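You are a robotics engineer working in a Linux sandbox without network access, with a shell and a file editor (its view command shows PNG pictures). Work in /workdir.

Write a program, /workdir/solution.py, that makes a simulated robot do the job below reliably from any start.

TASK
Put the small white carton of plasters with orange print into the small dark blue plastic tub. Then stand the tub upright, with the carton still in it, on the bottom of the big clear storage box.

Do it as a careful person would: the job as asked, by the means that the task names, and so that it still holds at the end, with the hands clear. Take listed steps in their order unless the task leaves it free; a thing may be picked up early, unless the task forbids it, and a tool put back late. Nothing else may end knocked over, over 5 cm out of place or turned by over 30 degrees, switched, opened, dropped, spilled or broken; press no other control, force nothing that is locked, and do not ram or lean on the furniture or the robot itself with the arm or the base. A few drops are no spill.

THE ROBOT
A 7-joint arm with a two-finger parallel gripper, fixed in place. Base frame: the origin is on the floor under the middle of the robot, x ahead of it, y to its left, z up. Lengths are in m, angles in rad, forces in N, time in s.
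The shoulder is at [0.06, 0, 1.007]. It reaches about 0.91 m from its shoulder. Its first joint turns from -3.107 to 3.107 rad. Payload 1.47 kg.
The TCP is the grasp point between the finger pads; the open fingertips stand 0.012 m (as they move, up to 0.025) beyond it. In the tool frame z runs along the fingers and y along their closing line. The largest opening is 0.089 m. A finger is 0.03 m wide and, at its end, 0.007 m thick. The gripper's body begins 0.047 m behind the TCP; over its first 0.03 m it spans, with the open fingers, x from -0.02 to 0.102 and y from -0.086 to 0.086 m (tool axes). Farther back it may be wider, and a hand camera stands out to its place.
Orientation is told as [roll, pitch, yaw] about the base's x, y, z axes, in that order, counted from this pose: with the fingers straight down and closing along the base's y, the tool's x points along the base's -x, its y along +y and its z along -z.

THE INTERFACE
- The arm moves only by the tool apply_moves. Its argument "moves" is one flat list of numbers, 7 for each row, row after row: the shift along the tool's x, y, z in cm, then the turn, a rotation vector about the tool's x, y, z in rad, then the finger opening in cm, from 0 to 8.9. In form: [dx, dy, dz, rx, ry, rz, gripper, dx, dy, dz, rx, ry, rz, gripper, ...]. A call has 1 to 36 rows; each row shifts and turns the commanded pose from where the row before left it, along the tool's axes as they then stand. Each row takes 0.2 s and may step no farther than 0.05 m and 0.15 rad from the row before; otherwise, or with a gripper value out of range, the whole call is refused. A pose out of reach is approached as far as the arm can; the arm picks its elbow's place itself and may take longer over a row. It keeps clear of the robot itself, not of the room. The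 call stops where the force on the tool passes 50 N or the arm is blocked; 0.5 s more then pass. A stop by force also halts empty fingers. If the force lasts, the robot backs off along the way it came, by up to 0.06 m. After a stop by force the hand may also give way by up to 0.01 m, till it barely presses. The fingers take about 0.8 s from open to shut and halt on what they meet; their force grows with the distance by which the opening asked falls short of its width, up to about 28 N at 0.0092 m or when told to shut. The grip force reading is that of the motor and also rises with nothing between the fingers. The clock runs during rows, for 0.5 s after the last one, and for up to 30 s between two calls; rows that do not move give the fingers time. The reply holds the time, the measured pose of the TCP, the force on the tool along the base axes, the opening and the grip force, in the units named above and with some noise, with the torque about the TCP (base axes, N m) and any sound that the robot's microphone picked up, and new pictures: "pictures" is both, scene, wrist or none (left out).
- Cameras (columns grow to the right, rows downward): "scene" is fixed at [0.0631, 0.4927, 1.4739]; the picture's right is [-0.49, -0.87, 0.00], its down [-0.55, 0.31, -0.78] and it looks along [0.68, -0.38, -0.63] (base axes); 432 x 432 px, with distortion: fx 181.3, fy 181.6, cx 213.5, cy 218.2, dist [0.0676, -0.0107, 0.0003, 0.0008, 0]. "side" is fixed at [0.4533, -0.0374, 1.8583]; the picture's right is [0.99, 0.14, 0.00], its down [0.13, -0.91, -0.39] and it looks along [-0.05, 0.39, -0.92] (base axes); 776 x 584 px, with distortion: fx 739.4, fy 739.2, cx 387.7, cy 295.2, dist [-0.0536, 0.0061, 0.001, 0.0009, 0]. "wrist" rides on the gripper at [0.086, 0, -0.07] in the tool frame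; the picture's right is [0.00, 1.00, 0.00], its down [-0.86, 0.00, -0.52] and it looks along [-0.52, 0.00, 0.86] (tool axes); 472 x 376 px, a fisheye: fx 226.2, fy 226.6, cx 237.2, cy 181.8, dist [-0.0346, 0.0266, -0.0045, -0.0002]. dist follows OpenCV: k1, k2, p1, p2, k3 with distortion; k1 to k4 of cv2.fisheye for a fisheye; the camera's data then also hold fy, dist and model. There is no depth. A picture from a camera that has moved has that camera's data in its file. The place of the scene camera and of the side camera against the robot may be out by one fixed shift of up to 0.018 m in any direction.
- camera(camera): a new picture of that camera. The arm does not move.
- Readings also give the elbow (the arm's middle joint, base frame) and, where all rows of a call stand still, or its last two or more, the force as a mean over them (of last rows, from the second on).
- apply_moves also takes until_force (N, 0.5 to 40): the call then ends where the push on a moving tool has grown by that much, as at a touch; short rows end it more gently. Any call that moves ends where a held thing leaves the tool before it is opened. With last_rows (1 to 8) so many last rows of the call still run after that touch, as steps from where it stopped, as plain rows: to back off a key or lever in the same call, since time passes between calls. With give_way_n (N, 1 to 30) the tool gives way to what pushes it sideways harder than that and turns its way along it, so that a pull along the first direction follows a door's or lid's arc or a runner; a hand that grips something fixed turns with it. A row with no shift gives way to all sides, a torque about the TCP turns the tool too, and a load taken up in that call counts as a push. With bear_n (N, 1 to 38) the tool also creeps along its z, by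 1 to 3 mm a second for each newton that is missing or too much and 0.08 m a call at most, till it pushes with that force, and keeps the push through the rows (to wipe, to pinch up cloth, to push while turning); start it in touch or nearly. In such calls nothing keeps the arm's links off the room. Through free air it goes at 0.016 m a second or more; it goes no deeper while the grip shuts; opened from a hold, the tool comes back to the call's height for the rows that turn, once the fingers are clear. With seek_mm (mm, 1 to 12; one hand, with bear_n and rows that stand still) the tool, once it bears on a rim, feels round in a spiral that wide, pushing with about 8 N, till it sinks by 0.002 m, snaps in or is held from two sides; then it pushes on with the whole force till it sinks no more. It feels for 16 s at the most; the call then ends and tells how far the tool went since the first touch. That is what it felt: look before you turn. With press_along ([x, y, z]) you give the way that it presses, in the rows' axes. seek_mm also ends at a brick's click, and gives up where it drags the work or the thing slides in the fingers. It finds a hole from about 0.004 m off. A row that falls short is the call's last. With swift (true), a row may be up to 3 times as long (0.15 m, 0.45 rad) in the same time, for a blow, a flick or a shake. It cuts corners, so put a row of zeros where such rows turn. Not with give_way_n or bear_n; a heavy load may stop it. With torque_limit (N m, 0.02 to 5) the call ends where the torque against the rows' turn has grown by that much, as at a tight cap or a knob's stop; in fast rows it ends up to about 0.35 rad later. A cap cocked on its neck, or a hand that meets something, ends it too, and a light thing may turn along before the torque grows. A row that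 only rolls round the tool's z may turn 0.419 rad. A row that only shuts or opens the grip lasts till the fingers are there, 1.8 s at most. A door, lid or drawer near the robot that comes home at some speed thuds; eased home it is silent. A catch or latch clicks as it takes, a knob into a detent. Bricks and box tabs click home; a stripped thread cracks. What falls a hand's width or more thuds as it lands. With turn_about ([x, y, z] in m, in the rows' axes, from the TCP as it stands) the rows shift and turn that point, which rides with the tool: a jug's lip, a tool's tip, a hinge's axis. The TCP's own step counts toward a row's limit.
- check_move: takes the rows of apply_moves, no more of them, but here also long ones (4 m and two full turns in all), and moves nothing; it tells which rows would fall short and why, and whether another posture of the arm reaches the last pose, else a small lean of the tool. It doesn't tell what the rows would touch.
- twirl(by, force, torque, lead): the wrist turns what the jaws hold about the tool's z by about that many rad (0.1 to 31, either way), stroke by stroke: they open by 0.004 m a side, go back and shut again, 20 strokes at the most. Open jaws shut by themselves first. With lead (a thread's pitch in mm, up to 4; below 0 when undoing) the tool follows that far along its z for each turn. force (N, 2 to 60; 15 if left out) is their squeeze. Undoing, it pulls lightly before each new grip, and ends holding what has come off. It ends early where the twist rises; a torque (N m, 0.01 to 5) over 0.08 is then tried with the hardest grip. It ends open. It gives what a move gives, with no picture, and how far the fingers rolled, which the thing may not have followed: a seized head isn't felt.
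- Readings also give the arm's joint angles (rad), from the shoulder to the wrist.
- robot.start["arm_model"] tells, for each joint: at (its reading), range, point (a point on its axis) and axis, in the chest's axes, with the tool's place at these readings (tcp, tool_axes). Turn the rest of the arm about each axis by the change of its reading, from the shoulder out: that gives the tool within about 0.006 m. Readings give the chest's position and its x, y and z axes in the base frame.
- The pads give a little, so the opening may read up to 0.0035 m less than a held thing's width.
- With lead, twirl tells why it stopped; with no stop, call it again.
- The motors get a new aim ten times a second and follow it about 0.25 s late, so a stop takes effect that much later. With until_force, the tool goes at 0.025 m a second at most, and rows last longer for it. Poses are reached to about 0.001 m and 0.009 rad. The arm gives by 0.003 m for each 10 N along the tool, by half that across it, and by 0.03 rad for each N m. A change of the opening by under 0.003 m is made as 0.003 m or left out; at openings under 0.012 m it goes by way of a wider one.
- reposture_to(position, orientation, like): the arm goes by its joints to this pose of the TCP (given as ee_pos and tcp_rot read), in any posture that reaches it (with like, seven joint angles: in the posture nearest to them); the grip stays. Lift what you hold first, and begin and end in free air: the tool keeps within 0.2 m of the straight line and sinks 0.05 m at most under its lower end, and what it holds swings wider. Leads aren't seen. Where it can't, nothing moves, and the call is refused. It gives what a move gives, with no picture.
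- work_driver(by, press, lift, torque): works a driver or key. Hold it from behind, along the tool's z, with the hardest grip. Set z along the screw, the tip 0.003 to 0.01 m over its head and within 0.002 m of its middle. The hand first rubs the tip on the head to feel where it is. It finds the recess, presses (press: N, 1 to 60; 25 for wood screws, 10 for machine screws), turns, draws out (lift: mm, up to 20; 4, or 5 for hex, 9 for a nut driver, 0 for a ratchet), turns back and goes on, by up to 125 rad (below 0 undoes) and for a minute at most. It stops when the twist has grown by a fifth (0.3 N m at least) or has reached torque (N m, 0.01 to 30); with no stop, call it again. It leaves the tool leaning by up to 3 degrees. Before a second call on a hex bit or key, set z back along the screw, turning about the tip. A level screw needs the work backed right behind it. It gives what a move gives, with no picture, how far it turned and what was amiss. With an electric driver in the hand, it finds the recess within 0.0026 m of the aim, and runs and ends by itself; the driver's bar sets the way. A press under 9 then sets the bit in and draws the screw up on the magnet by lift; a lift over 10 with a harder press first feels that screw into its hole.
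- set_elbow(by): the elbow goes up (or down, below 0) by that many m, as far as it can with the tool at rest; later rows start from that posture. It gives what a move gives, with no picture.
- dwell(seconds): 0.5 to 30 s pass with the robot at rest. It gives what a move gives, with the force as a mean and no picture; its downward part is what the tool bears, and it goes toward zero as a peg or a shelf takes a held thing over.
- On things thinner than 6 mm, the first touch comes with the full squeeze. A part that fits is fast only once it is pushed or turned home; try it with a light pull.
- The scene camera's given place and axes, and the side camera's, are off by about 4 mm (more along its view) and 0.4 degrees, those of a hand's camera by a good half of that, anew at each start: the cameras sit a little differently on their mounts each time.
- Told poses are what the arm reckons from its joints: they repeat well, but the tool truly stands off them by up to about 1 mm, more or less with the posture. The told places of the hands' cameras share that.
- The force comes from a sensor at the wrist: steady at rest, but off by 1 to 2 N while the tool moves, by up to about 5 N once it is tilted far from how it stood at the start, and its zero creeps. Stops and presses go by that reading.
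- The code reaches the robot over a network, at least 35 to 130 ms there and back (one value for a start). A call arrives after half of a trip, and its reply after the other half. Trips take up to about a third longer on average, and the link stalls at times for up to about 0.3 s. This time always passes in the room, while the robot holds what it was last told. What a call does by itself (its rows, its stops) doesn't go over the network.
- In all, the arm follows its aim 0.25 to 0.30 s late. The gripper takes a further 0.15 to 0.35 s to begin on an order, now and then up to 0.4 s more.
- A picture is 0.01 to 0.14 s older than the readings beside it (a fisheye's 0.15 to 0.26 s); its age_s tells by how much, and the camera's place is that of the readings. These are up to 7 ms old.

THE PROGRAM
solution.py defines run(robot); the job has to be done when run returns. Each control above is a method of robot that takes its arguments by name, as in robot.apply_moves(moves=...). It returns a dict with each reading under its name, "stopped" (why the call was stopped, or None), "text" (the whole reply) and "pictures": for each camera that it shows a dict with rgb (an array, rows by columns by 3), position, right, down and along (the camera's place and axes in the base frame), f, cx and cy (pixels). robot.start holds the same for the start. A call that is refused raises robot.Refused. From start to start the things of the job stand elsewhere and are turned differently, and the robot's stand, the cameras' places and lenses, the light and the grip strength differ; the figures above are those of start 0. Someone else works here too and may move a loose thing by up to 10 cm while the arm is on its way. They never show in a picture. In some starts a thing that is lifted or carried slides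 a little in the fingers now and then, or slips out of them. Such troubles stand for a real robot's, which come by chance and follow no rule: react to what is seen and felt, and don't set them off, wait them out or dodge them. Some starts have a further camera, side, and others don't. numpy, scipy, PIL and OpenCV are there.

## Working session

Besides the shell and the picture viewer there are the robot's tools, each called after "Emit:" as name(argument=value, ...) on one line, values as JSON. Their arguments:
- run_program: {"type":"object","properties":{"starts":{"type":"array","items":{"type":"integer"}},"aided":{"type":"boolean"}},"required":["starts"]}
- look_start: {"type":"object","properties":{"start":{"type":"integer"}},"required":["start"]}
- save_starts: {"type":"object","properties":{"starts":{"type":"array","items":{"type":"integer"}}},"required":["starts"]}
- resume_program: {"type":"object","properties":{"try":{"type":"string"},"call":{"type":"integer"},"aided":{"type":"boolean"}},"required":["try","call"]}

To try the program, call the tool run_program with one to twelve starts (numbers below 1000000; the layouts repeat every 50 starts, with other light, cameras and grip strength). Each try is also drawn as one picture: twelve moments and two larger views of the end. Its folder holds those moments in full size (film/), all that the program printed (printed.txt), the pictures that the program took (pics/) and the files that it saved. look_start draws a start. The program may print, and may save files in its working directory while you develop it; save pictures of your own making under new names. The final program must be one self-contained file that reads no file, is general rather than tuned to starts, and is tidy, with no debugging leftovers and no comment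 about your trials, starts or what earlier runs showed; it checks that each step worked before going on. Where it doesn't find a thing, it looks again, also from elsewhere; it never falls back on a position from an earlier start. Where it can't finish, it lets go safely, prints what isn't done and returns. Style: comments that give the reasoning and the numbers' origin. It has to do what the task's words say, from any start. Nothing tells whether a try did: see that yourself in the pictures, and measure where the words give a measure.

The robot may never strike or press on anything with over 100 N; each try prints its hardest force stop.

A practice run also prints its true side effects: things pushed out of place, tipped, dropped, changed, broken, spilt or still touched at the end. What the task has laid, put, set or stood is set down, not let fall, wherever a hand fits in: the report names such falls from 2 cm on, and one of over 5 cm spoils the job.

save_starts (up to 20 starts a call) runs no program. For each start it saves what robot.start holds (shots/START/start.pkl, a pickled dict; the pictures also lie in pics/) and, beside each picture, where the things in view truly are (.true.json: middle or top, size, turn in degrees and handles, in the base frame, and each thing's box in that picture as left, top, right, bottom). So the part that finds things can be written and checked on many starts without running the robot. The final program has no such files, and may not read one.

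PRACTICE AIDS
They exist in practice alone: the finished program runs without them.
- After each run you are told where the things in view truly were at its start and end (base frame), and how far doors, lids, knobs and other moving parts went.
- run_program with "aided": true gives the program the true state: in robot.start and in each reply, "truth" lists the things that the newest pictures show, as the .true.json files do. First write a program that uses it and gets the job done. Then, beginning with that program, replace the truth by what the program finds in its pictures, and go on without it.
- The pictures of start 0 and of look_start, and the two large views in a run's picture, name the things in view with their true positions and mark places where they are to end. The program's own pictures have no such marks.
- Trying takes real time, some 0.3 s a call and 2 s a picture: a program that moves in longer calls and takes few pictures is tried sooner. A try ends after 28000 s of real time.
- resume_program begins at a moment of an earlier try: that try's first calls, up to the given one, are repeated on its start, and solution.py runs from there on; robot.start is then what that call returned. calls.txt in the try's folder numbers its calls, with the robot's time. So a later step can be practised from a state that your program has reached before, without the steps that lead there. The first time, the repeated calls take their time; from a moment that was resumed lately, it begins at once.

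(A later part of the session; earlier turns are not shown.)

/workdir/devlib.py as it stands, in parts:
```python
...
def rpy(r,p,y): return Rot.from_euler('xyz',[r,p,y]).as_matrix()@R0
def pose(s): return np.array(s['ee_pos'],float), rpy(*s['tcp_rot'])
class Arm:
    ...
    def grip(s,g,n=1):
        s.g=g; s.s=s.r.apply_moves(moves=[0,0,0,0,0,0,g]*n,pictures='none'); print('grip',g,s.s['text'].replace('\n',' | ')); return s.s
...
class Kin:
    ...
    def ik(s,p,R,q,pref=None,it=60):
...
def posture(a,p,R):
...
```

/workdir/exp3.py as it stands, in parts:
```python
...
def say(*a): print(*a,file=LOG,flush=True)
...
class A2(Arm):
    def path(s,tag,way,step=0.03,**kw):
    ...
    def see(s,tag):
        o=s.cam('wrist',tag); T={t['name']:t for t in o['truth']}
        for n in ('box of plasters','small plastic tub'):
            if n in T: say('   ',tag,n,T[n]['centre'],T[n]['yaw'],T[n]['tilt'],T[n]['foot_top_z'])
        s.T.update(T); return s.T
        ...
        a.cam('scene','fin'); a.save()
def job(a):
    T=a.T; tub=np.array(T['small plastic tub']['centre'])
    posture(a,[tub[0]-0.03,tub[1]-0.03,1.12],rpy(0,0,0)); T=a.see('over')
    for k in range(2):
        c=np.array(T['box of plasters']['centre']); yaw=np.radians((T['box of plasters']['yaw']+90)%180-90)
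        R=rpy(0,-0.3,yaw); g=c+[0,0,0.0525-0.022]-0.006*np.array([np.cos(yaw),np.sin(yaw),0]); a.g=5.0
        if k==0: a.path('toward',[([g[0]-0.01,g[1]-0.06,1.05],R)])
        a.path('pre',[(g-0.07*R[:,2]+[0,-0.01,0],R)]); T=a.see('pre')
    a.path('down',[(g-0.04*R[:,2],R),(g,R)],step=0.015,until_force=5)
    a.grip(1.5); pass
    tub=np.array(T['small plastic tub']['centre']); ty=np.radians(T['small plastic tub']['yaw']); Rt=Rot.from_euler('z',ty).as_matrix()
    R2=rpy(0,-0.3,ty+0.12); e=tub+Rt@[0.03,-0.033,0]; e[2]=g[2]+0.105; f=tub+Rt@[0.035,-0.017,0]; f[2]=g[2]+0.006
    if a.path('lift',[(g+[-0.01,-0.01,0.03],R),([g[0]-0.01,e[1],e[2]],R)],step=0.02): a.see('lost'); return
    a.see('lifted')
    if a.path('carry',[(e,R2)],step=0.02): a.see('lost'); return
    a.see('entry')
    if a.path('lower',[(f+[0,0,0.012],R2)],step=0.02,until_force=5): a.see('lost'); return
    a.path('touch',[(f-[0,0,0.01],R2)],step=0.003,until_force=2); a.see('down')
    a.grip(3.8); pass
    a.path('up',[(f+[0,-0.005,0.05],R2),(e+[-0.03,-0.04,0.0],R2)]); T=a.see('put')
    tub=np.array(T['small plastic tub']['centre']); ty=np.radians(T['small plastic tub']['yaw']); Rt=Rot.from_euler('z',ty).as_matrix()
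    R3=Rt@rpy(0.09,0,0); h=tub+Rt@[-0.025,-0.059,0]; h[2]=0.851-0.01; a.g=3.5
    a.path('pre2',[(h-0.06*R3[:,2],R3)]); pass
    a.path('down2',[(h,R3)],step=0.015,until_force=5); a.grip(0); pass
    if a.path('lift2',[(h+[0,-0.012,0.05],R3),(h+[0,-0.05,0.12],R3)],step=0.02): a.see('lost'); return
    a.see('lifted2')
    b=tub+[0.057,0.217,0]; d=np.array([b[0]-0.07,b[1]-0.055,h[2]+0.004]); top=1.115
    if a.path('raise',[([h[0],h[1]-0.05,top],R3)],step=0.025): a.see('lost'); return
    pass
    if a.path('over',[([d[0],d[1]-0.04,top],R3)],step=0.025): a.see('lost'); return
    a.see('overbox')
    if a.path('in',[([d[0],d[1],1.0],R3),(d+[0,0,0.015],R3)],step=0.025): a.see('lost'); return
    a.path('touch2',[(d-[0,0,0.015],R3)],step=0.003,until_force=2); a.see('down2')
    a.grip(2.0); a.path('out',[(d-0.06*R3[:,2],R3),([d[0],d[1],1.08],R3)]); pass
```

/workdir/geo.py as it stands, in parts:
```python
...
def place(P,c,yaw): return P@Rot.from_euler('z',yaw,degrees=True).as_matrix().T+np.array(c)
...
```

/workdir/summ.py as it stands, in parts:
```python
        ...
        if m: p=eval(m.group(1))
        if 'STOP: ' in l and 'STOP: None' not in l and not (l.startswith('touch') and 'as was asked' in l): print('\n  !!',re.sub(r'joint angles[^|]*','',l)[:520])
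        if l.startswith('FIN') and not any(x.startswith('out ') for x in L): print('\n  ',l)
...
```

View /workdir/v/a.png

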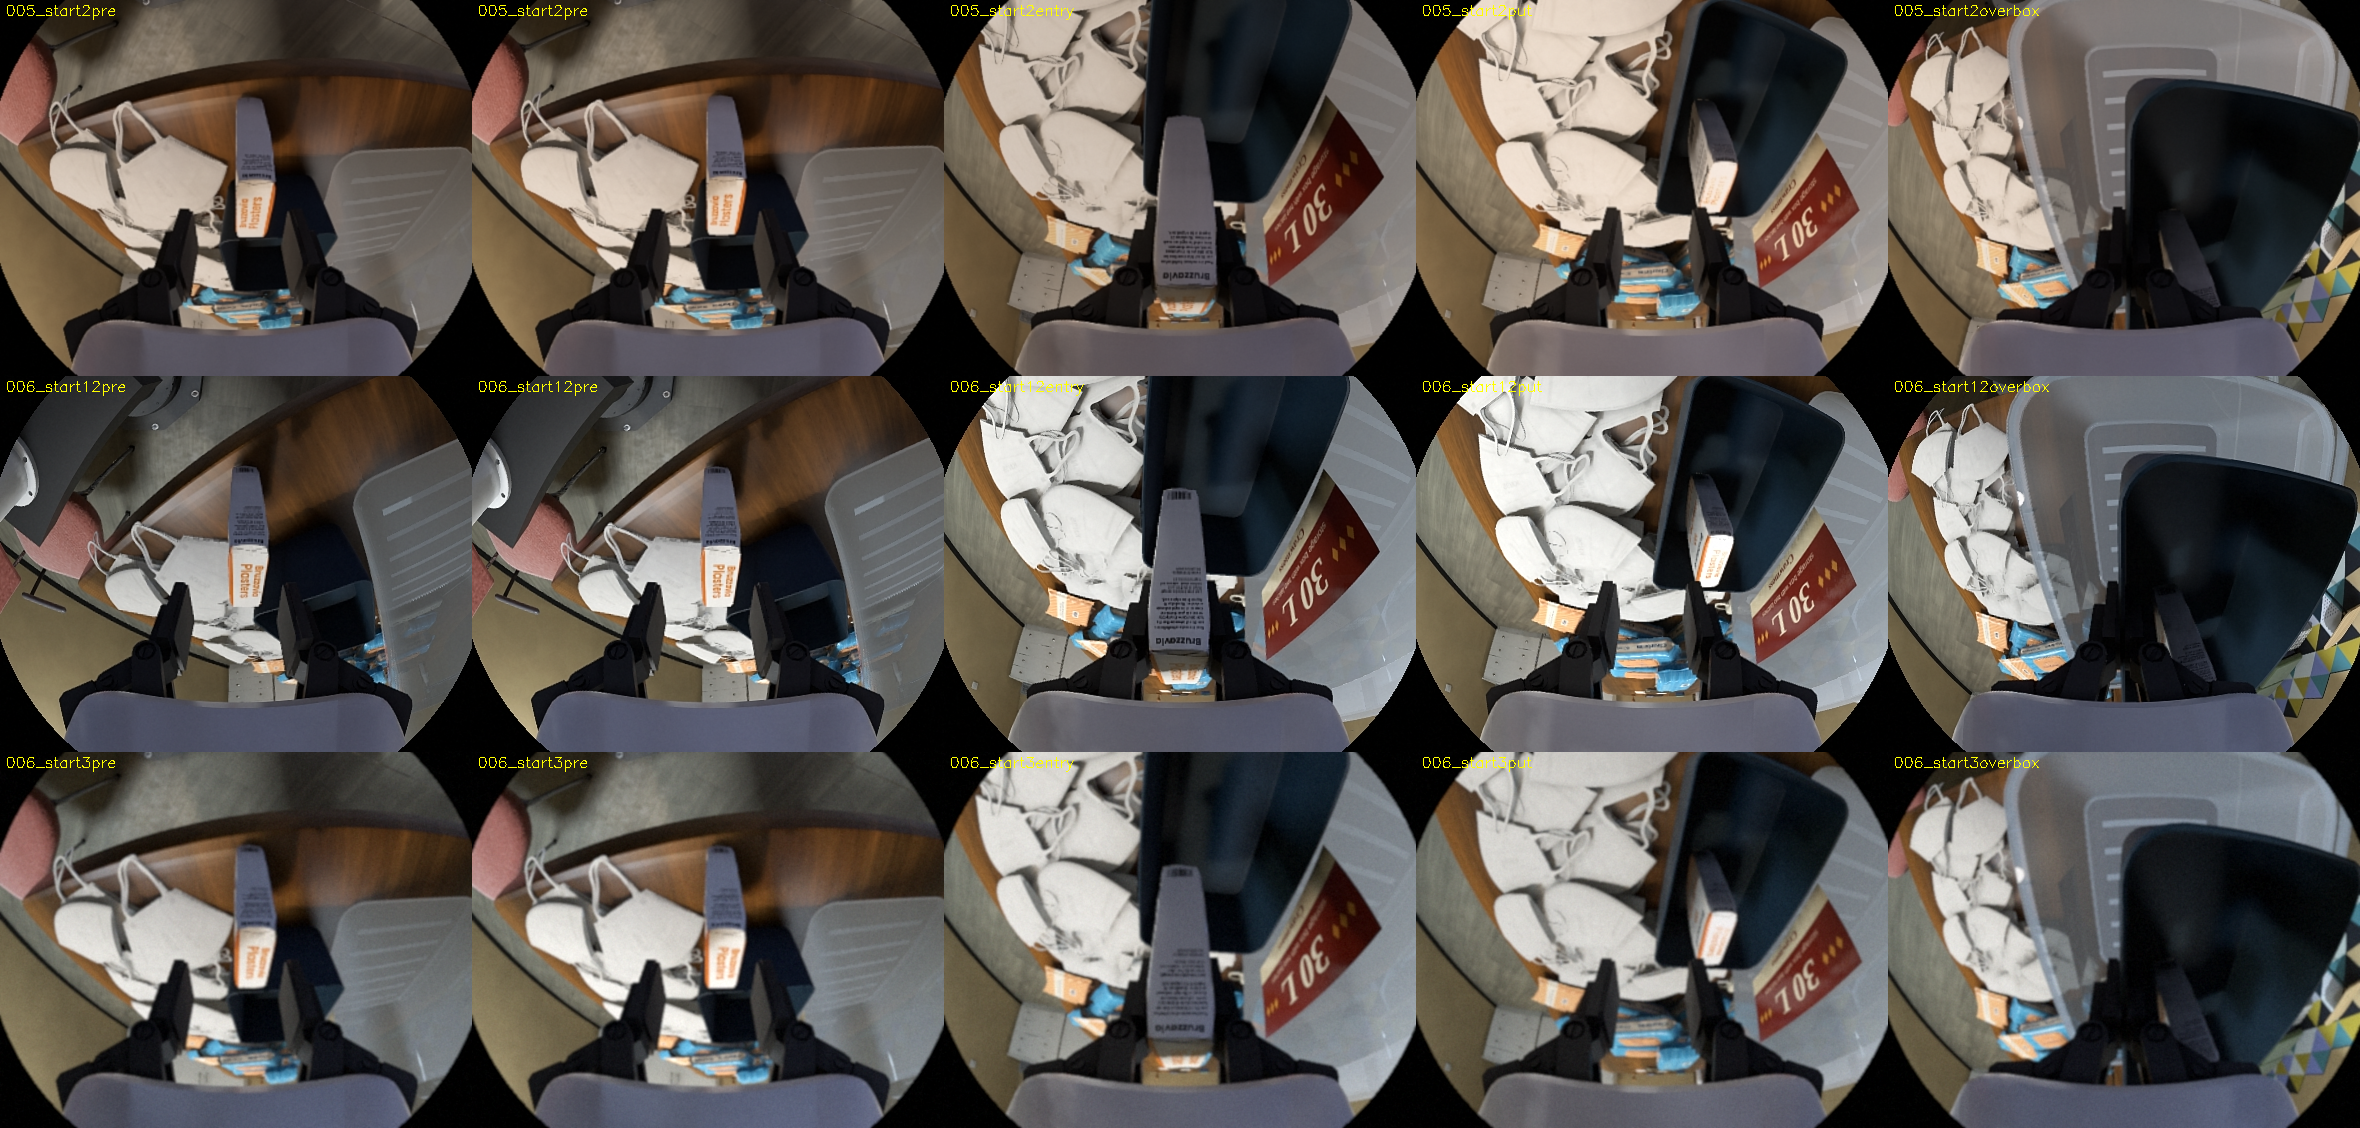

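```bash
cd /workdir && python - <<'E'
s=open('exp3.py').read()
head=s[:s.index('def job(a):')]
job='''
def job(a):
    T=a.T; tub=np.array(T['small plastic tub']['centre'])
    k=int(abs(T['box of plasters']['centre'][0]*1000+T['box of plasters']['centre'][1]*1000+T['box of plasters']['yaw']))
    posture(a,[0.34,0.22,1.17],rpy(0,0,0)); T=a.see('lookA')
    c=np.array(T['box of plasters']['centre']); c0=c.copy()
    def views(tag):
        for n,(d,R) in enumerate([((0.0,-0.05,0.30),rpy(0,0,0)),((0.07,-0.10,0.22),rpy(0,0,0)),((-0.02,-0.10,0.16),rpy(0.4,-0.2,0))]):
            p=c0+d
            if n==0: a.path('v',[([pose(a.s)[0][0],min(pose(a.s)[0][1],p[1]),p[2]],R)])
            a.path('v',[(p,R)]); a.grip(8.9); a.see(tag+str(n))
    views('before')
    yaw=np.radians((T['box of plasters']['yaw']+90)%180-90)
    R=rpy(0,-0.3,yaw); g=c+[0,0,0.0525-0.022]-0.006*np.array([np.cos(yaw),np.sin(yaw),0]); a.g=5.0
    a.path('pre',[(g-0.07*R[:,2]+[0,-0.01,0],R)]); T=a.see('pre')
    say(a.r.check_move(moves=[0,0,0,0,0,0.5,5, 0,0,-20,0,0,-2,5, 50,0,0,0,0,0,5]))
    say(a.r.check_move(moves=[0,0,-10,0,0,0,5]))
    a.path('down',[(g-0.04*R[:,2],R),(g,R)],step=0.015,until_force=5)
    a.grip(1.5)
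    sg=1 if k%2 else -1
    R2=Rot.from_rotvec(sg*0.3*np.array([np.cos(yaw),np.sin(yaw),0])).as_matrix()@R
    p=g+[0.005,-0.02 if sg>0 else -0.01,0.045]
    a.path('lift',[(g+[0,0,0.02],R),(p,R2)],step=0.02); a.grip(6.0)
    a.path('up',[(p+[-0.03,-0.05,0.05],R)]); a.see('dropped')
    views('after')
    a.path('v',[([pose(a.s)[0][0],pose(a.s)[0][1],1.17],rpy(0,0,0)),([0.34,0.22,1.17],rpy(0,0,0))]); a.see('lookA2')
    say([t for t in a.log[-1][2]['truth'] if t['name']=='box of plasters'])
'''
open('exp4.py','w').write(head+job)
E
cat devlib.py exp4.py > solution.py
```

```text
(no output)
```

Emit:
run_program(starts=[0,1,2,4], aided=true)

```text
start 0: the program ran to its end; ended at 41 s after 37 calls; force stops 0; side effects: box of plasters was let fall 4 cm into its place; picture: runs/008_start0/film.png
truly, at the start (base frame, m): box of plasters middle [0.347, 0.288, 0.812], turned 177.0 degrees; small plastic tub middle [0.54, 0.282, 0.805], turned -4.0 degrees; storage box top [0.597, 0.499, 0.764], turned -1.0 degrees; face mask middle [0.427, 0.043, 0.782], its own corners [[0.51, 0.034, 0.782], [0.403, -0.041, 0.779], [0.358, 0.108, 0.779], [0.493, 0.077, 0.785]], 100% lying open; face mask middle [0.356, 0.053, 0.761], its own corners [[0.293, 0.029, 0.751], [0.412, -0.015, 0.765], [0.391, 0.139, 0.764], [0.287, 0.059, 0.734]], 100% lying open; face mask middle [0.458, 0.065, 0.775], its own corners [[0.397, 0.031, 0.771], [0.534, 0.023, 0.768], [0.48, 0.155, 0.786], [0.381, 0.063, 0.772]], 100% lying open; face mask middle [0.545, 0.071, 0.78], its own corners [[0.538, 0.139, 0.778], [0.619, 0.027, 0.778], [0.477, 0.007, 0.774], [0.518, 0.14, 0.782]], 100% lying open; face mask middle [0.389, 0.156, 0.774], its own corners [[0.314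, 0.155, 0.761], [0.429, 0.23, 0.772], [0.458, 0.091, 0.788], [0.324, 0.13, 0.764]], 100% lying open; face mask middle [0.498, 0.143, 0.763], its own corners [[0.501, 0.219, 0.761], [0.581, 0.114, 0.761], [0.43, 0.076, 0.766], [0.472, 0.216, 0.761]], 100% lying open; face mask middle [0.471, 0.17, 0.772], its own corners [[0.535, 0.21, 0.762], [0.402, 0.222, 0.761], [0.454, 0.076, 0.772], [0.541, 0.192, 0.782]], 100% lying open; face mask middle [0.579, 0.074, 0.776], its own corners [[0.513, 0.108, 0.786], [0.566, -0.011, 0.761], [0.67, 0.101, 0.786], [0.523, 0.129, 0.782]], 100% lying open; face mask middle [0.674, 0.039, 0.794], its own corners [[0.732, 0.07, 0.796], [0.676, -0.042, 0.768], [0.584, 0.062, 0.801], [0.715, 0.108, 0.798]], 100% lying open; face mask middle [0.527, 0.127, 0.771], its own corners [[0.454, 0.118, 0.767], [0.57, 0.202, 0.779], [0.593, 0.061, 0.766], [0.46, 0.094, 0.767]], 100% lying open; face mask middle [0.665, 0.12, 0.796], its own corners [[0.743, 0.093, 0.794], [0.624, 0.046, 0.781], [0.61, 0.199, 0.807], [0.735, 0.128, 0.797]], 100% lying open; face mask middle [0.557, 0.121, 0.765], its own corners [[0.536, 0.049, 0.764], [0.64, 0.139, 0.765], [0.513, 0.205, 0.762], [0.511, 0.063, 0.766]], 100% lying open; face mask middle [0.669, 0.039, 0.781], its own corners [[0.614, 0.088, 0.793], [0.65, -0.042, 0.763], [0.761, 0.045, 0.779], [0.645, 0.102, 0.8]], 100% lying open
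truly, at the end (base frame, m): box of plasters middle [0.361, 0.258, 0.812], turned 168.0 degrees; small plastic tub middle [0.54, 0.282, 0.805], turned -4.0 degrees; storage box top [0.597, 0.499, 0.764], turned -1.0 degrees; left box latch middle [0.35, 0.502, 0.972], turned to 150.1 degrees (shut 0.0, open 150.0); face mask middle [0.389, 0.156, 0.774], its own corners [[0.314, 0.155, 0.761], [0.429, 0.23, 0.772], [0.458, 0.091, 0.788], [0.324, 0.13, 0.764]], 100% lying open; face mask middle [0.471, 0.17, 0.772], its own corners [[0.535, 0.21, 0.762], [0.402, 0.222, 0.761], [0.454, 0.076, 0.772], [0.541, 0.192, 0.782]], 100% lying open; face mask middle [0.427, 0.043, 0.782], its own corners [[0.51, 0.034, 0.782], [0.403, -0.041, 0.779], [0.358, 0.108, 0.779], [0.493, 0.077, 0.785]], 100% lying open; face mask middle [0.356, 0.053, 0.761], its own corners [[0.293, 0.029, 0.751], [0.412, -0.015, 0.765], [0.391, 0.139, 0.764], [0.287, 0.059, 0.734]], 100% lying open; face mask middle [0.458, 0.065, 0.775], its own corners [[0.397, 0.031, 0.771], [0.534, 0.023, 0.768], [0.48, 0.155, 0.786], [0.381, 0.063, 0.772]], 100% lying open
truly, parts that move: left box latch turns from 0 (shut) to 150 (open) degrees: 150.1 at the start, 150.1 to 150.1 on the way, 150.1 at the end

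start 1: the program ran to its end; ended at 41 s after 37 calls; force stops 0; side effects: box of plasters was let fall 4 cm into its place; picture: runs/008_start1/film.png
truly, at the start (base frame, m): box of plasters middle [0.328, 0.272, 0.812], turned -175.0 degrees; small plastic tub middle [0.49, 0.282, 0.805], turned -4.0 degrees; storage box top [0.547, 0.499, 0.764], turned -1.0 degrees; left box latch middle [0.3, 0.502, 0.972], turned to 150.1 degrees (shut 0.0, open 150.0); face mask middle [0.339, 0.156, 0.774], its own corners [[0.264, 0.155, 0.761], [0.379, 0.23, 0.772], [0.408, 0.091, 0.788], [0.274, 0.13, 0.764]], 100% lying open; storage box middle [0.547, 0.499, 0.882], turned -1.0 degrees
truly, at the end (base frame, m): box of plasters middle [0.33, 0.279, 0.812], turned -166.0 degrees; small plastic tub middle [0.49, 0.282, 0.805], turned -4.0 degrees; storage box top [0.547, 0.499, 0.764], turned -1.0 degrees; left box latch middle [0.3, 0.502, 0.972], turned to 150.1 degrees (shut 0.0, open 150.0); face mask middle [0.339, 0.156, 0.774], its own corners [[0.264, 0.155, 0.761], [0.379, 0.23, 0.772], [0.408, 0.091, 0.788], [0.274, 0.13, 0.764]], 100% lying open; face mask middle [0.421, 0.17, 0.772], its own corners [[0.485, 0.21, 0.762], [0.352, 0.222, 0.761], [0.404, 0.076, 0.772], [0.491, 0.192, 0.782]], 100% lying open; face mask middle [0.408, 0.065, 0.775], its own corners [[0.347, 0.031, 0.771], [0.484, 0.023, 0.768], [0.43, 0.155, 0.786], [0.331, 0.063, 0.772]], 100% lying open; face mask middle [0.377, 0.043, 0.782], its own corners [[0.46, 0.034, 0.782], [0.353, -0.041, 0.779], [0.308, 0.108, 0.779], [0.443, 0.077, 0.785]], 100% lying open; face mask middle [0.448, 0.143, 0.763], its own corners [[0.451, 0.219, 0.761], [0.531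, 0.114, 0.761], [0.38, 0.076, 0.766], [0.422, 0.216, 0.761]], 100% lying open; face mask middle [0.306, 0.053, 0.761], its own corners [[0.243, 0.029, 0.751], [0.362, -0.015, 0.765], [0.341, 0.139, 0.764], [0.237, 0.059, 0.734]], 100% lying open; face mask middle [0.477, 0.127, 0.771], its own corners [[0.404, 0.118, 0.767], [0.52, 0.202, 0.779], [0.543, 0.061, 0.766], [0.41, 0.094, 0.767]], 100% lying open
truly, parts that move: left box latch turns from 0 (shut) to 150 (open) degrees: 150.1 at the start, 150.1 to 150.1 on the way, 150.1 at the end

start 2: the program ran to its end; ended at 43 s after 37 calls; force stops 0; side effects: box of plasters was let fall 4 cm into its place; picture: runs/008_start2/film.png
truly, at the start (base frame, m): box of plasters middle [0.367, 0.217, 0.812], turned 172.0 degrees; small plastic tub middle [0.54, 0.232, 0.805], turned -4.0 degrees; storage box top [0.597, 0.449, 0.764], turned -1.0 degrees; left box latch middle [0.35, 0.452, 0.972], turned to 150.1 degrees (shut 0.0, open 150.0)
truly, at the end (base frame, m): box of plasters middle [0.364, 0.193, 0.812], turned 164.0 degrees; small plastic tub middle [0.54, 0.232, 0.805], turned -4.0 degrees; storage box top [0.597, 0.449, 0.764], turned -1.0 degrees; left box latch middle [0.35, 0.452, 0.972], turned to 150.1 degrees (shut 0.0, open 150.0); face mask middle [0.388, 0.106, 0.774], its own corners [[0.313, 0.105, 0.761], [0.428, 0.181, 0.772], [0.458, 0.042, 0.788], [0.324, 0.08, 0.765]], 100% lying open; face mask middle [0.471, 0.12, 0.772], its own corners [[0.535, 0.16, 0.762], [0.402, 0.172, 0.761], [0.454, 0.026, 0.772], [0.541, 0.142, 0.782]], 100% lying open
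truly, parts that move: left box latch turns from 0 (shut) to 150 (open) degrees: 150.1 at the start, 150.1 to 150.1 on the way, 150.1 at the end

start 4: the program ran to its end; ended at 40 s after 37 calls; force stops 0; side effects: box of plasters was let fall 4 cm into its place; picture: runs/008_start4/film.png
truly, at the start (base frame, m): box of plasters middle [0.309, 0.226, 0.812], turned -150.0 degrees; small plastic tub middle [0.49, 0.232, 0.805], turned -4.0 degrees; storage box top [0.547, 0.449, 0.764], turned -1.0 degrees; face mask middle [0.339, 0.106, 0.774], its own corners [[0.264, 0.105, 0.761], [0.379, 0.18, 0.772], [0.408, 0.041, 0.788], [0.274, 0.08, 0.764]], 100% lying open; face mask middle [0.421, 0.12, 0.772], its own corners [[0.485, 0.16, 0.762], [0.352, 0.172, 0.761], [0.404, 0.026, 0.772], [0.491, 0.142, 0.782]], 100% lying open; left box latch middle [0.3, 0.452, 0.972], turned to 150.1 degrees (shut 0.0, open 150.0); face mask middle [0.408, 0.015, 0.775], its own corners [[0.347, -0.019, 0.771], [0.484, -0.027, 0.768], [0.43, 0.105, 0.786], [0.331, 0.013, 0.772]], 100% lying open; face mask middle [0.377, -0.007, 0.782], its own corners [[0.46, -0.016, 0.782], [0.353, -0.091, 0.779], [0.308, 0.058, 0.779], [0.443, 0.027, 0.785]], 100% lying open; face mask middle [0.448, 0.093, 0.763], its own corners [[0.451, 0.169, 0.761], [0.531, 0.064, 0.761], [0.38, 0.026, 0.766], [0.422, 0.166, 0.761]], 100% lying open; face mask middle [0.477, 0.077, 0.771], its own corners [[0.404, 0.068, 0.767], [0.52, 0.152, 0.779], [0.543, 0.011, 0.766], [0.41, 0.044, 0.767]], 100% lying open; face mask middle [0.306, 0.003, 0.761], its own corners [[0.243, -0.021, 0.751], [0.362, -0.065, 0.765], [0.341, 0.089, 0.764], [0.237, 0.009, 0.734]],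 100% lying open; face mask middle [0.507, 0.071, 0.765], its own corners [[0.486, -0.001, 0.764], [0.59, 0.089, 0.765], [0.463, 0.155, 0.762], [0.461, 0.013, 0.766]], 100% lying open; face mask middle [0.495, 0.021, 0.78], its own corners [[0.488, 0.089, 0.778], [0.569, -0.023, 0.778], [0.427, -0.043, 0.774], [0.468, 0.09, 0.782]], 100% lying open; face mask middle [0.615, 0.07, 0.796], its own corners [[0.693, 0.043, 0.794], [0.574, -0.004, 0.781], [0.56, 0.149, 0.807], [0.685, 0.078, 0.797]], 100% lying open; face mask middle [0.529, 0.024, 0.776], its own corners [[0.463, 0.058, 0.786], [0.516, -0.061, 0.761], [0.62, 0.051, 0.786], [0.473, 0.079, 0.782]], 100% lying open; face mask middle [0.636, 0.113, 0.776], its own corners [[0.69, 0.166, 0.779], [0.554, 0.133, 0.777], [0.64, 0.018, 0.767], [0.698, 0.141, 0.781]], 100% lying open
truly, at the end (base frame, m): box of plasters middle [0.298, 0.22, 0.812], turned -153.0 degrees; small plastic tub middle [0.49, 0.232, 0.805], turned -4.0 degrees; storage box top [0.547, 0.449, 0.764], turned -1.0 degrees; left box latch middle [0.3, 0.452, 0.972], turned to 150.1 degrees (shut 0.0, open 150.0); face mask middle [0.339, 0.106, 0.774], its own corners [[0.264, 0.105, 0.761], [0.379, 0.18, 0.772], [0.408, 0.041, 0.788], [0.274, 0.08, 0.764]], 100% lying open; face mask middle [0.421, 0.12, 0.772], its own corners [[0.485, 0.16, 0.762], [0.352, 0.172, 0.761], [0.404, 0.026, 0.772], [0.491, 0.142, 0.782]], 100% lying open; storage box middle [0.547, 0.449, 0.882], turned -1.0 degrees
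truly, parts that move: left box latch turns from 0 (shut) to 150 (open) degrees: 150.1 at the start, 150.1 to 150.1 on the way, 150.1 at the end
```

```bash
cd /workdir && grep -A3 "^{" runs/008_start0/log.txt | cut -c1-900 | head -20; tail -3 runs/008_start0/log.txt | cut -c1-400; python - <<'E'
import pickle
s=pickle.load(open('shots/0/start.pkl','rb'))
print(s.keys()); print(s['arm_model'])
E
```

```text
{'stopped': None, 'text': "would fall short: row 3 (row 3: the arm would meet the robot's body; short by 0.11 m and 0.0 rad; another posture of the arm reaches the last pose)", 'would fall short': "row 3 (row 3: the arm would meet the robot's body; short by 0.11 m and 0.0 rad; another posture of the arm reaches the last pose)", 'truth': [{'name': 'box of plasters', 'centre': [0.347, 0.288, 0.812], 'size': [0.072, 0.026, 0.105], 'yaw': 177.0, 'tilt': 0, 'foot_top_z': [0.76, 0.865]}, {'name': 'small plastic tub', 'centre': [0.54, 0.282, 0.805], 'size': [0.215, 0.127, 0.091], 'yaw': -4.0, 'tilt': 0, 'foot_top_z': [0.76, 0.851]}, {'name': 'storage box', 'top': [0.597, 0.499, 0.764], 'size': [0.35, 0.244], 'yaw': -1.0}, {'name': 'face mask', 'centre': [0.389, 0.156, 0.774], 'corners': [[0.414, 0.238, 0.765], [0.314, 0.143, 0.762], [0.458, 0.091, 0.788], [0.466, 0.195, 0.784]], 'top_z': 0.79, 
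{'stopped': None, 'text': 'every row is in reach', 'every row is in reach': '', 'truth': [{'name': 'box of plasters', 'centre': [0.347, 0.288, 0.812], 'size': [0.072, 0.026, 0.105], 'yaw': 177.0, 'tilt': 0, 'foot_top_z': [0.76, 0.865]}, {'name': 'small plastic tub', 'centre': [0.54, 0.282, 0.805], 'size': [0.215, 0.127, 0.091], 'yaw': -4.0, 'tilt': 0, 'foot_top_z': [0.76, 0.851]}, {'name': 'storage box', 'top': [0.597, 0.499, 0.764], 'size': [0.35, 0.244], 'yaw': -1.0}, {'name': 'face mask', 'centre': [0.389, 0.156, 0.774], 'corners': [[0.414, 0.238, 0.765], [0.314, 0.143, 0.762], [0.458, 0.091, 0.788], [0.466, 0.195, 0.784]], 'top_z': 0.79, 'own_corners': [[0.314, 0.155, 0.761], [0.429, 0.23, 0.772], [0.458, 0.091, 0.788], [0.324, 0.13, 0.764]], 'lies_open': 1.0}, {'name': 'face mask', 'centre': [0.471, 0.17, 0.772], 'corners': [[0.402, 0.222, 0.761], [0.386, 0.154, 0.764], [0.454, 0.07
down [0.341  0.2883 0.8425] STOP: None time_s: 16.9 | ee_pos: [0.3419, 0.2875, 0.8419] | tcp_rot: [0.002, -0.298, -0.058] | ft_force: [0.2, 0.0, 0.1] | moment: [-0.01, 0.04, 0.02] | width: 0.05 | grasp_force: 0.0 | joint angles: [0.794, -0.098, 0.063, 2.608, -0.494, 0.496, -1.805]
grip 1.5 time_s: 18.4 | ee_pos: [0.3419, 0.2876, 0.8422] | tcp_rot: [0.004, -0.298, -0.058] | ft_force: [0.2, 0.0, 0.2] | mean force: [0.18, -0.02, 0.13] | moment: [0.02, 0.03, 0.02] | width: 0.0248 | grasp_force: 24.6 | joint angles: [0.794, -0.098, 0.063, 2.608, -0.494, 0.494, -1.805]
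lift [0.346  0.2783 0.8875] STOP: None time_s: 20.2 | ee_pos: [0.3456, 0.2792, 0.8887] | tcp_rot: [-0.314, -0.287, 0.038] | ft_force: [-0.3, -0.3, -0.8] | moment: [0.02, -0.06, 0.04] | width: 0.0248 | grasp_force: 24.1 | joint angles: [0.836, -0.058, 0.134, 2.367, -0.49, 0.986, -1.857]
    lookA2 small plastic tub [0.54, 0.282, 0.805] -4.0 0 [0.76, 0.851]
[{'name': 'box of plasters', 'centre': [0.361, 0.258, 0.812], 'size': [0.072, 0.026, 0.105], 'yaw': 168.0, 'tilt': 0, 'foot_top_z': [0.76, 0.865]}]
FIN [('box of plasters', [0.361, 0.258, 0.812], 168.0, 0, [0.76, 0.865]), ('small plastic tub', [0.54, 0.282, 0.805], -4.0, 0, [0.76, 0.851])]
dict_keys(['stopped', 'text', 'time_s', 'ee_pos', 'tcp_rot', 'ft_force', 'moment', 'width', 'grasp_force', 'joint angles', 'elbow', 'chest position', 'chest axes', 'pictures', 'arm_model'])
{'at': [1.1219, -0.89134, -0.78906, 2.11202, -0.59219, 1.7188, -2.68222], 'range': [[-3.05433, 3.05433], [-2.02458, 2.05949], [-3.05433, 3.05433], [-0.05236, 3.15905], [-3.05433, 3.05433], [-1.65806, 3.10669], [-3.05433, 3.05433]], 'point': [[0.06, 0.0, 0.0], [0.06, 0.0, 0.0], [-0.0389, -0.2053, 0.1841], [0.0047, -0.2006, 0.2129], [0.3192, -0.0932, 0.3265], [0.3192, -0.0932, 0.3265], [0.3872, -0.0595, 0.2294]], 'axis': [[0.0, 0.0, 1.0], [-0.9009, 0.434, 0.0], [-0.3376, -0.7009, 0.6284], [-0.4412, 0.7075, 0.5521], [0.8866, 0.4389, 0.146], [-0.4436, 0.8962, -0.0002], [-0.0013, -0.0008, -1.0]], 'slides': [False, False, False, False, False, False, False], 'tcp': [0.387, -0.0597, 0.0796], 'tool_axes': [[-1.0, -0.0002, 0.0013], [-0.0002, 1.0, -0.0008], [-0.0013, -0.0008, -1.0]]}
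```

```bash
mkdir -p /workdir/src && cd /workdir/src && cat > a_head.py <<'E'
"""Put the carton of plasters into the blue tub, then stand the tub in the clear storage box.

The wrist camera finds the three things by fitting their shapes to its pictures. The tub stands
under the box's overhanging rim, so every grasp and path is chosen by the room that a model of
the hand has there. The job goes in rounds: look, see which step is still open, do that step. A
thing that has slipped or was moved is thus simply found and taken again in the next round.

Lengths are in m, angles in rad, forces in N. A pose is a 4 x 4 matrix in the base frame.
"""
from collections import namedtuple
from itertools import product

import cv2
import numpy as np
from scipy.spatial.transform import Rotation

# Half length, half width, corner radius and height of a level outline, measured on the things.
Outline = namedtuple("Outline", "a b r z")
TUB_FOOT = Outline(0.096, 0.053, 0.015, 0.0)
TUB_RIM = Outline(0.106, 0.061, 0.02, 0.091)
BOX_FOOT = Outline(0.18, 0.13, 0.04, 0.0)
BOX_MOUTH = Outline(0.209, 0.162, 0.05, 0.245)
BOX_RIM = Outline(0.225, 0.177, 0.06, 0.245)
BOX_LIP = BOX_RIM._replace(z=0.222)
CARTON = np.array([0.036, 0.013, 0.0525])   # half width, half thickness, half length
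WALL = 0.003                                # of the tub and the box, floors included
TABLE = 0.76                                # height of the table top

WIDE_OPEN = 0.089
ROOMY = 0.025   # room wanted on the way: what a load may slide or tilt, and the camera's error
TIGHT = 0.005   # least room allowed: the wrist camera is off by up to 3 mm, the arm by 1 mm
UP = np.array([0.0, 0.0, 1.0])


class Setback(Exception):
    """A step did not go as planned; the next round looks again."""


# ---------------------------------------------------------------------------------- geometry

def frame(place=(0, 0, 0), roll=0.0, pitch=0.0, yaw=0.0):
    pose = np.eye(4)
    pose[:3, :3] = Rotation.from_euler("xyz", [roll, pitch, yaw]).as_matrix()
    pose[:3, 3] = place
    return pose


def tool(place, roll=0.0, pitch=0.0, yaw=0.0):
    """The hand's pose for angles counted, as the robot does, from fingers straight down."""
    return frame(place, roll, pitch, yaw) @ frame(pitch=np.pi)


def shifted(pose, by):
    pose = pose.copy()
    pose[:3, 3] += by
    return pose


def backed(pose, by):
    return shifted(pose, -by * pose[:3, 2])


def placed(pose, points):
    """Points of a frame in the base frame; pose may be a stack of poses."""
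    return points @ np.swapaxes(pose[..., :3, :3], -1, -2) + pose[..., None, :3, 3]


def local(pose, points):
    return (points - pose[:3, 3]) @ pose[:3, :3]


def step_between(a, b):
    """Shift and rotation vector from pose a to pose b, in a's axes."""
    return local(a, b[:3, 3]), Rotation.from_matrix(a[:3, :3].T @ b[:3, :3]).as_rotvec()


def apart(a, b, lever=0.2):
    """How far two poses differ, a turn counting as its arc at the end of the lever."""
    shift, turn = step_between(a, b)
    return max(np.linalg.norm(shift), lever * np.linalg.norm(turn))


def blend(a, b, share):
    shift, turn = step_between(a, b)
    part = frame(share * shift)
    part[:3, :3] = Rotation.from_rotvec(share * turn).as_matrix()
    return a @ part


def line(a, b):
    """Poses from a to b, close enough that no wall fits between two of them."""
    return [blend(a, b, share) for share in np.linspace(0, 1, int(apart(a, b) / 0.015) + 2)]


def lean(pose):
    """Angle between the fingers and straight down."""
    return np.arccos(np.clip(-pose[2, 2], -1, 1))


def beyond(points, outline):
    """Level distance of points from an outline, negative inside it."""
    over = np.abs(points[..., :2]) - [outline.a - outline.r, outline.b - outline.r]
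    outside = np.linalg.norm(np.maximum(over, 0), axis=-1)
    return outside + np.minimum(over.max(axis=-1), 0) - outline.r


def ring(outline, count):
    """Points round an outline, counter-clockwise, and its outward normals there."""
    corner = np.array([outline.a, outline.b]) - outline.r
    angle = np.linspace(0, 2 * np.pi, 720, endpoint=False) + np.pi / 720
    normal = np.c_[np.cos(angle), np.sin(angle)]
    dense = np.sign(normal) * corner + outline.r * normal
    dense = np.vstack([dense, dense[:1]])
    run = np.r_[0, np.cumsum(np.linalg.norm(np.diff(dense, axis=0), axis=1))]
    at = np.linspace(0, run[-1], count, endpoint=False)
    angle = np.interp(at, run[:-1], angle)
    points = np.c_[np.interp(at, run, dense[:, 0]), np.interp(at, run, dense[:, 1]),
                   np.full(count, outline.z)]
    return points, np.c_[np.cos(angle), np.sin(angle), np.zeros(count)]


def wall(low, high, count, levels):
    return np.linspace(ring(low, count)[0], ring(high, count)[0], levels).reshape(-1, 3)


def block(low, high):
    """Points, about 1 cm apart, that fill a cuboid."""
    ticks = [np.linspace(lo, hi, int((hi - lo) / 0.01) + 2) for lo, hi in zip(low, high)]
    return np.array(list(product(*ticks)))


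def inner(outline):
    return outline._replace(a=outline.a - WALL, b=outline.b - WALL)


# The things as obstacles. The box's open latches stand out from its ends at the lip's height.
SURFACE = {
    "carton": block(-CARTON, CARTON),
    "tub": wall(inner(TUB_FOOT), inner(TUB_RIM), 70, 10),
    "box": np.vstack([wall(BOX_FOOT, BOX_MOUTH, 130, 24), wall(BOX_RIM, BOX_LIP, 170, 3),
                      block((-0.27, -0.07, 0.19), (-0.23, 0.07, 0.235)),
                      block((0.23, -0.07, 0.19), (0.27, 0.07, 0.235))]),
}
# The things as loads: lowest and highest corner of a cuboid round each.
BULK = {
    "carton": np.array([[-CARTON, CARTON]]),
    "tub": np.array([[(-TUB_RIM.a, -TUB_RIM.b, 0), (TUB_RIM.a, TUB_RIM.b, TUB_RIM.z)]]),
}


def hand(opening):
    """The hand as cuboids in the tool frame, measured on pictures of it.

    Each finger hangs on a 55 mm link, so its tip advances as it shuts, and the link's knuckle
    swings with it.
    """
    pad = opening / 2
    swing = np.arcsin((pad - 0.009) / 0.055)
    tip = 0.055 * np.cos(swing) - 0.03
    knuckle_y = 0.035 + 0.054 * np.sin(swing + 0.515)
    knuckle_z = 0.054 * np.cos(swing + 0.515) - 0.085
    finger = np.array([[(-0.015, pad, tip - 0.015), (0.015, pad + 0.008, tip)],
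                       [(-0.015, pad, tip - 0.04), (0.015, pad + 0.012, tip - 0.015)],
                       [(-0.015, pad, tip - 0.055), (0.015, pad + 0.022, tip - 0.04)],
                       [(-0.02, pad, -0.07), (0.02, pad + 0.036, tip - 0.055)],
                       [(-0.02, pad, -0.095), (0.02, knuckle_y, knuckle_z)]])
    rest = [[(-0.038, -0.052, -0.15), (0.038, 0.052, -0.047)],      # body
            [(-0.065, -0.018, -0.117), (-0.038, 0.018, -0.08)],     # socket on its back
            [(-0.04, -0.055, -0.22), (0.04, 0.04, -0.15)],          # flange with its plug
            [(-0.06, -0.06, -0.33), (0.06, 0.06, -0.22)],           # wrist
            [(0.04, -0.02, -0.125), (0.115, 0.02, -0.06)]]          # camera
    return np.vstack([finger, np.sort(finger * (1, -1, 1), axis=1), rest])


def gap(pose, cuboids, cloud):
    """Distance from cuboids that ride on a pose to the nearest point, counted up to 4 cm."""
    points = local(pose, cloud)
    low, high = cuboids[:, 0], cuboids[:, 1]
    near = ((points > low.min(axis=0) - 0.04) & (points < high.max(axis=0) + 0.04)).all(axis=1)
    over = np.maximum(low - points[near, None], points[near, None] - high)
    outside = np.linalg.norm(np.maximum(over, 0), axis=-1)
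    return (outside + np.minimum(over.max(axis=-1), 0)).min(initial=0.04)


def height(pose, cuboids):
    """Height of the cuboids' lowest corner over the table."""
    return (cuboids * pose[2, :3]).min(axis=1).sum(axis=1).min() + pose[2, 3] - TABLE


E
cat > c_arm.py <<'E'
# ------------------------------------------------------------------------------------ the arm

class Arm:
    def __init__(self, robot):
        self.robot = robot
        self.reading = robot.start
        self.opening = robot.start["width"]     # as last asked
        self.shoulder = np.add(robot.start["chest position"], robot.start["arm_model"]["point"][1])

    @property
    def pose(self):
        return tool(self.reading["ee_pos"], *self.reading["tcp_rot"])

    def holds(self):
        """Whether something keeps the fingers from shutting as far as they were asked to."""
        return self.reading["width"] > self.opening + 0.001

    def spare_reach(self, pose):
        """What the arm could still stretch. By its model, joint 6 lies 0.247 behind the TCP and
        0.076 beside the tool's axis, and at most 0.649 from the shoulder."""
        x, y, z = local(backed(pose, 0.247), self.shoulder)
        return 0.649 - np.hypot(np.hypot(x, y) - 0.076, z)

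    def _rows(self, poses):
        steps = [step_between(a, b) for a, b in zip(poses, poses[1:])]
        return [float(value) for shift, turn in steps
                for value in (*shift * 100, *turn, self.opening * 100)]

    def reaches(self, way):
        """Whether the arm can follow these poses from where it stands."""
        keep = np.unique(np.linspace(0, len(way) - 1, 30).round().astype(int))
        reply = self.robot.check_move(moves=self._rows([self.pose] + [way[i] for i in keep]))
        return "fall short" not in reply["text"]

    def _follow(self, way, stride, **stops):
        """Follow the poses in rows no longer than stride; the first and last three are shorter,
        so that a standing carton isn't jolted. Returns why the call was stopped, if it was."""
        way = [self.pose] + list(way)
        run = np.cumsum([0] + [apart(a, b) + 1e-9 for a, b in zip(way, way[1:])])
        count = np.arange(1, int(run[-1] / stride) + 5)
        pace = np.minimum(np.minimum(count, count[::-1]), 4)
        marks = np.interp(np.cumsum(pace) / pace.sum() * run[-1], run, np.arange(len(way)))
        legs = np.minimum(marks.astype(int), len(way) - 2)
        rows = self._rows(way[:1] + [blend(way[i], way[i + 1], mark - i)
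                                     for i, mark in zip(legs, marks)])
        for first in range(0, len(rows), 36 * 7):
            self.reading = self.robot.apply_moves(moves=rows[first:first + 36 * 7],
                                                  pictures="none", **stops)
            if self.reading["stopped"]:
                break
        return self.reading["stopped"]

    def go(self, way, stride=0.022):
        stopped = self._follow(way, stride)
        if stopped or apart(self.pose, way[-1]) > 0.01:
            raise Setback(stopped or "the arm fell short of its aim")

    def feel(self, way, force, stride=0.005):
        """Follow the poses slowly. Returns whether a touch of that force ended the move."""
        stopped = self._follow(way, stride, until_force=force)
        if stopped and "as was asked" not in stopped:
            raise Setback(stopped)
        return bool(stopped)

    def grip(self, opening):
        self.opening = opening
        self.reading = self.robot.apply_moves(moves=[0, 0, 0, 0, 0, 0, opening * 100],
                                              pictures="none")

    def unfold(self, place):
        """Go to a place high over the table in a posture with the elbow up and out of the way.

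        Joint 7 is at its end when the camera lies right under the forearm; an elbow swung a
        little to the left keeps it off that end all through the job.
        """
        rise = shifted(self.pose, max(place[2] - self.pose[2, 3], 0) * UP)
        self._follow([rise], 0.03)
        bearing = np.arctan2(place[1] - self.shoulder[1], place[0] - self.shoulder[0])
        like = [bearing + 0.3, -0.5, -0.3, 1.9, -0.1, 1.7, max(bearing - 3.0, -3.0)]
        self.reading = self.robot.reposture_to(position=[float(value) for value in place],
                                               orientation=[0, 0, 0],
                                               like=[float(value) for value in like])


E
cd /workdir; grep -h "^v \|^toward" runs/008_start*/log.txt | cut -c1-330 | sed 's/ft_force.*joint angles//' | awk 'NR%6==0' | head -12; python - <<'E'
import pickle,numpy as np
from devlib import *
s=pickle.load(open('shots/0/start.pkl','rb'))
K=Kin(s)
p=np.array([0.34,0.22,1.17]); az=np.arctan2(p[1],p[0]-0.06)
q,e=K.ik(p,rpy(0,0,0),[az+0.3,-0.2,-0.3,1.8,0,1.4,-2],lambda q:np.array([0,0,-0.3-q[2],0,0,0,0])); print(az,q,e)
E
```

```text
v [0.347 0.238 1.112] STOP: None time_s: 27.0 | ee_pos: [0.3474, 0.238, 1.1112] | tcp_rot: [0.0, 0.007, 0.002] | : [0.908, -0.346, -0.175, 1.967, -0.054, 1.522, -2.396]
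v [0.398 0.172 1.032] STOP: None time_s: 8.1 | ee_pos: [0.3976, 0.1711, 1.0321] | tcp_rot: [0.002, -0.003, 0.0] | : [0.981, -0.382, -0.435, 2.194, -0.164, 1.297, -2.522]
v [0.34 0.22 1.17] STOP: None time_s: 38.1 | ee_pos: [0.3397, 0.2196, 1.1702] | tcp_rot: [0.002, 0.0, -0.004] | : [0.874, -0.358, -0.155, 1.806, -0.054, 1.688, -2.416]
v [0.367 0.167 1.112] STOP: None time_s: 28.4 | ee_pos: [0.3676, 0.1676, 1.1119] | tcp_rot: [0.002, 0.007, 0.0] | : [0.888, -0.438, -0.295, 2.026, -0.119, 1.543, -2.519]
v [0.379 0.126 1.032] STOP: None time_s: 6.6 | ee_pos: [0.3791, 0.1265, 1.0314] | tcp_rot: [0.002, 0.0, 0.007] | : [0.949, -0.527, -0.459, 2.29, -0.23, 1.337, -2.548]
v [0.34 0.22 1.17] STOP: None time_s: 36.9 | ee_pos: [0.3403, 0.2214, 1.1698] | tcp_rot: [-0.002, 0.002, 0.003] | : [0.944, -0.354, -0.204, 1.799, -0.072, 1.691, -2.402]
0.6659692373791098 [ 1.07370739 -0.3719016  -0.2997249   1.8032643  -0.10834844  1.6943145
 -2.36173072] 2.3551386880256624e-16
```

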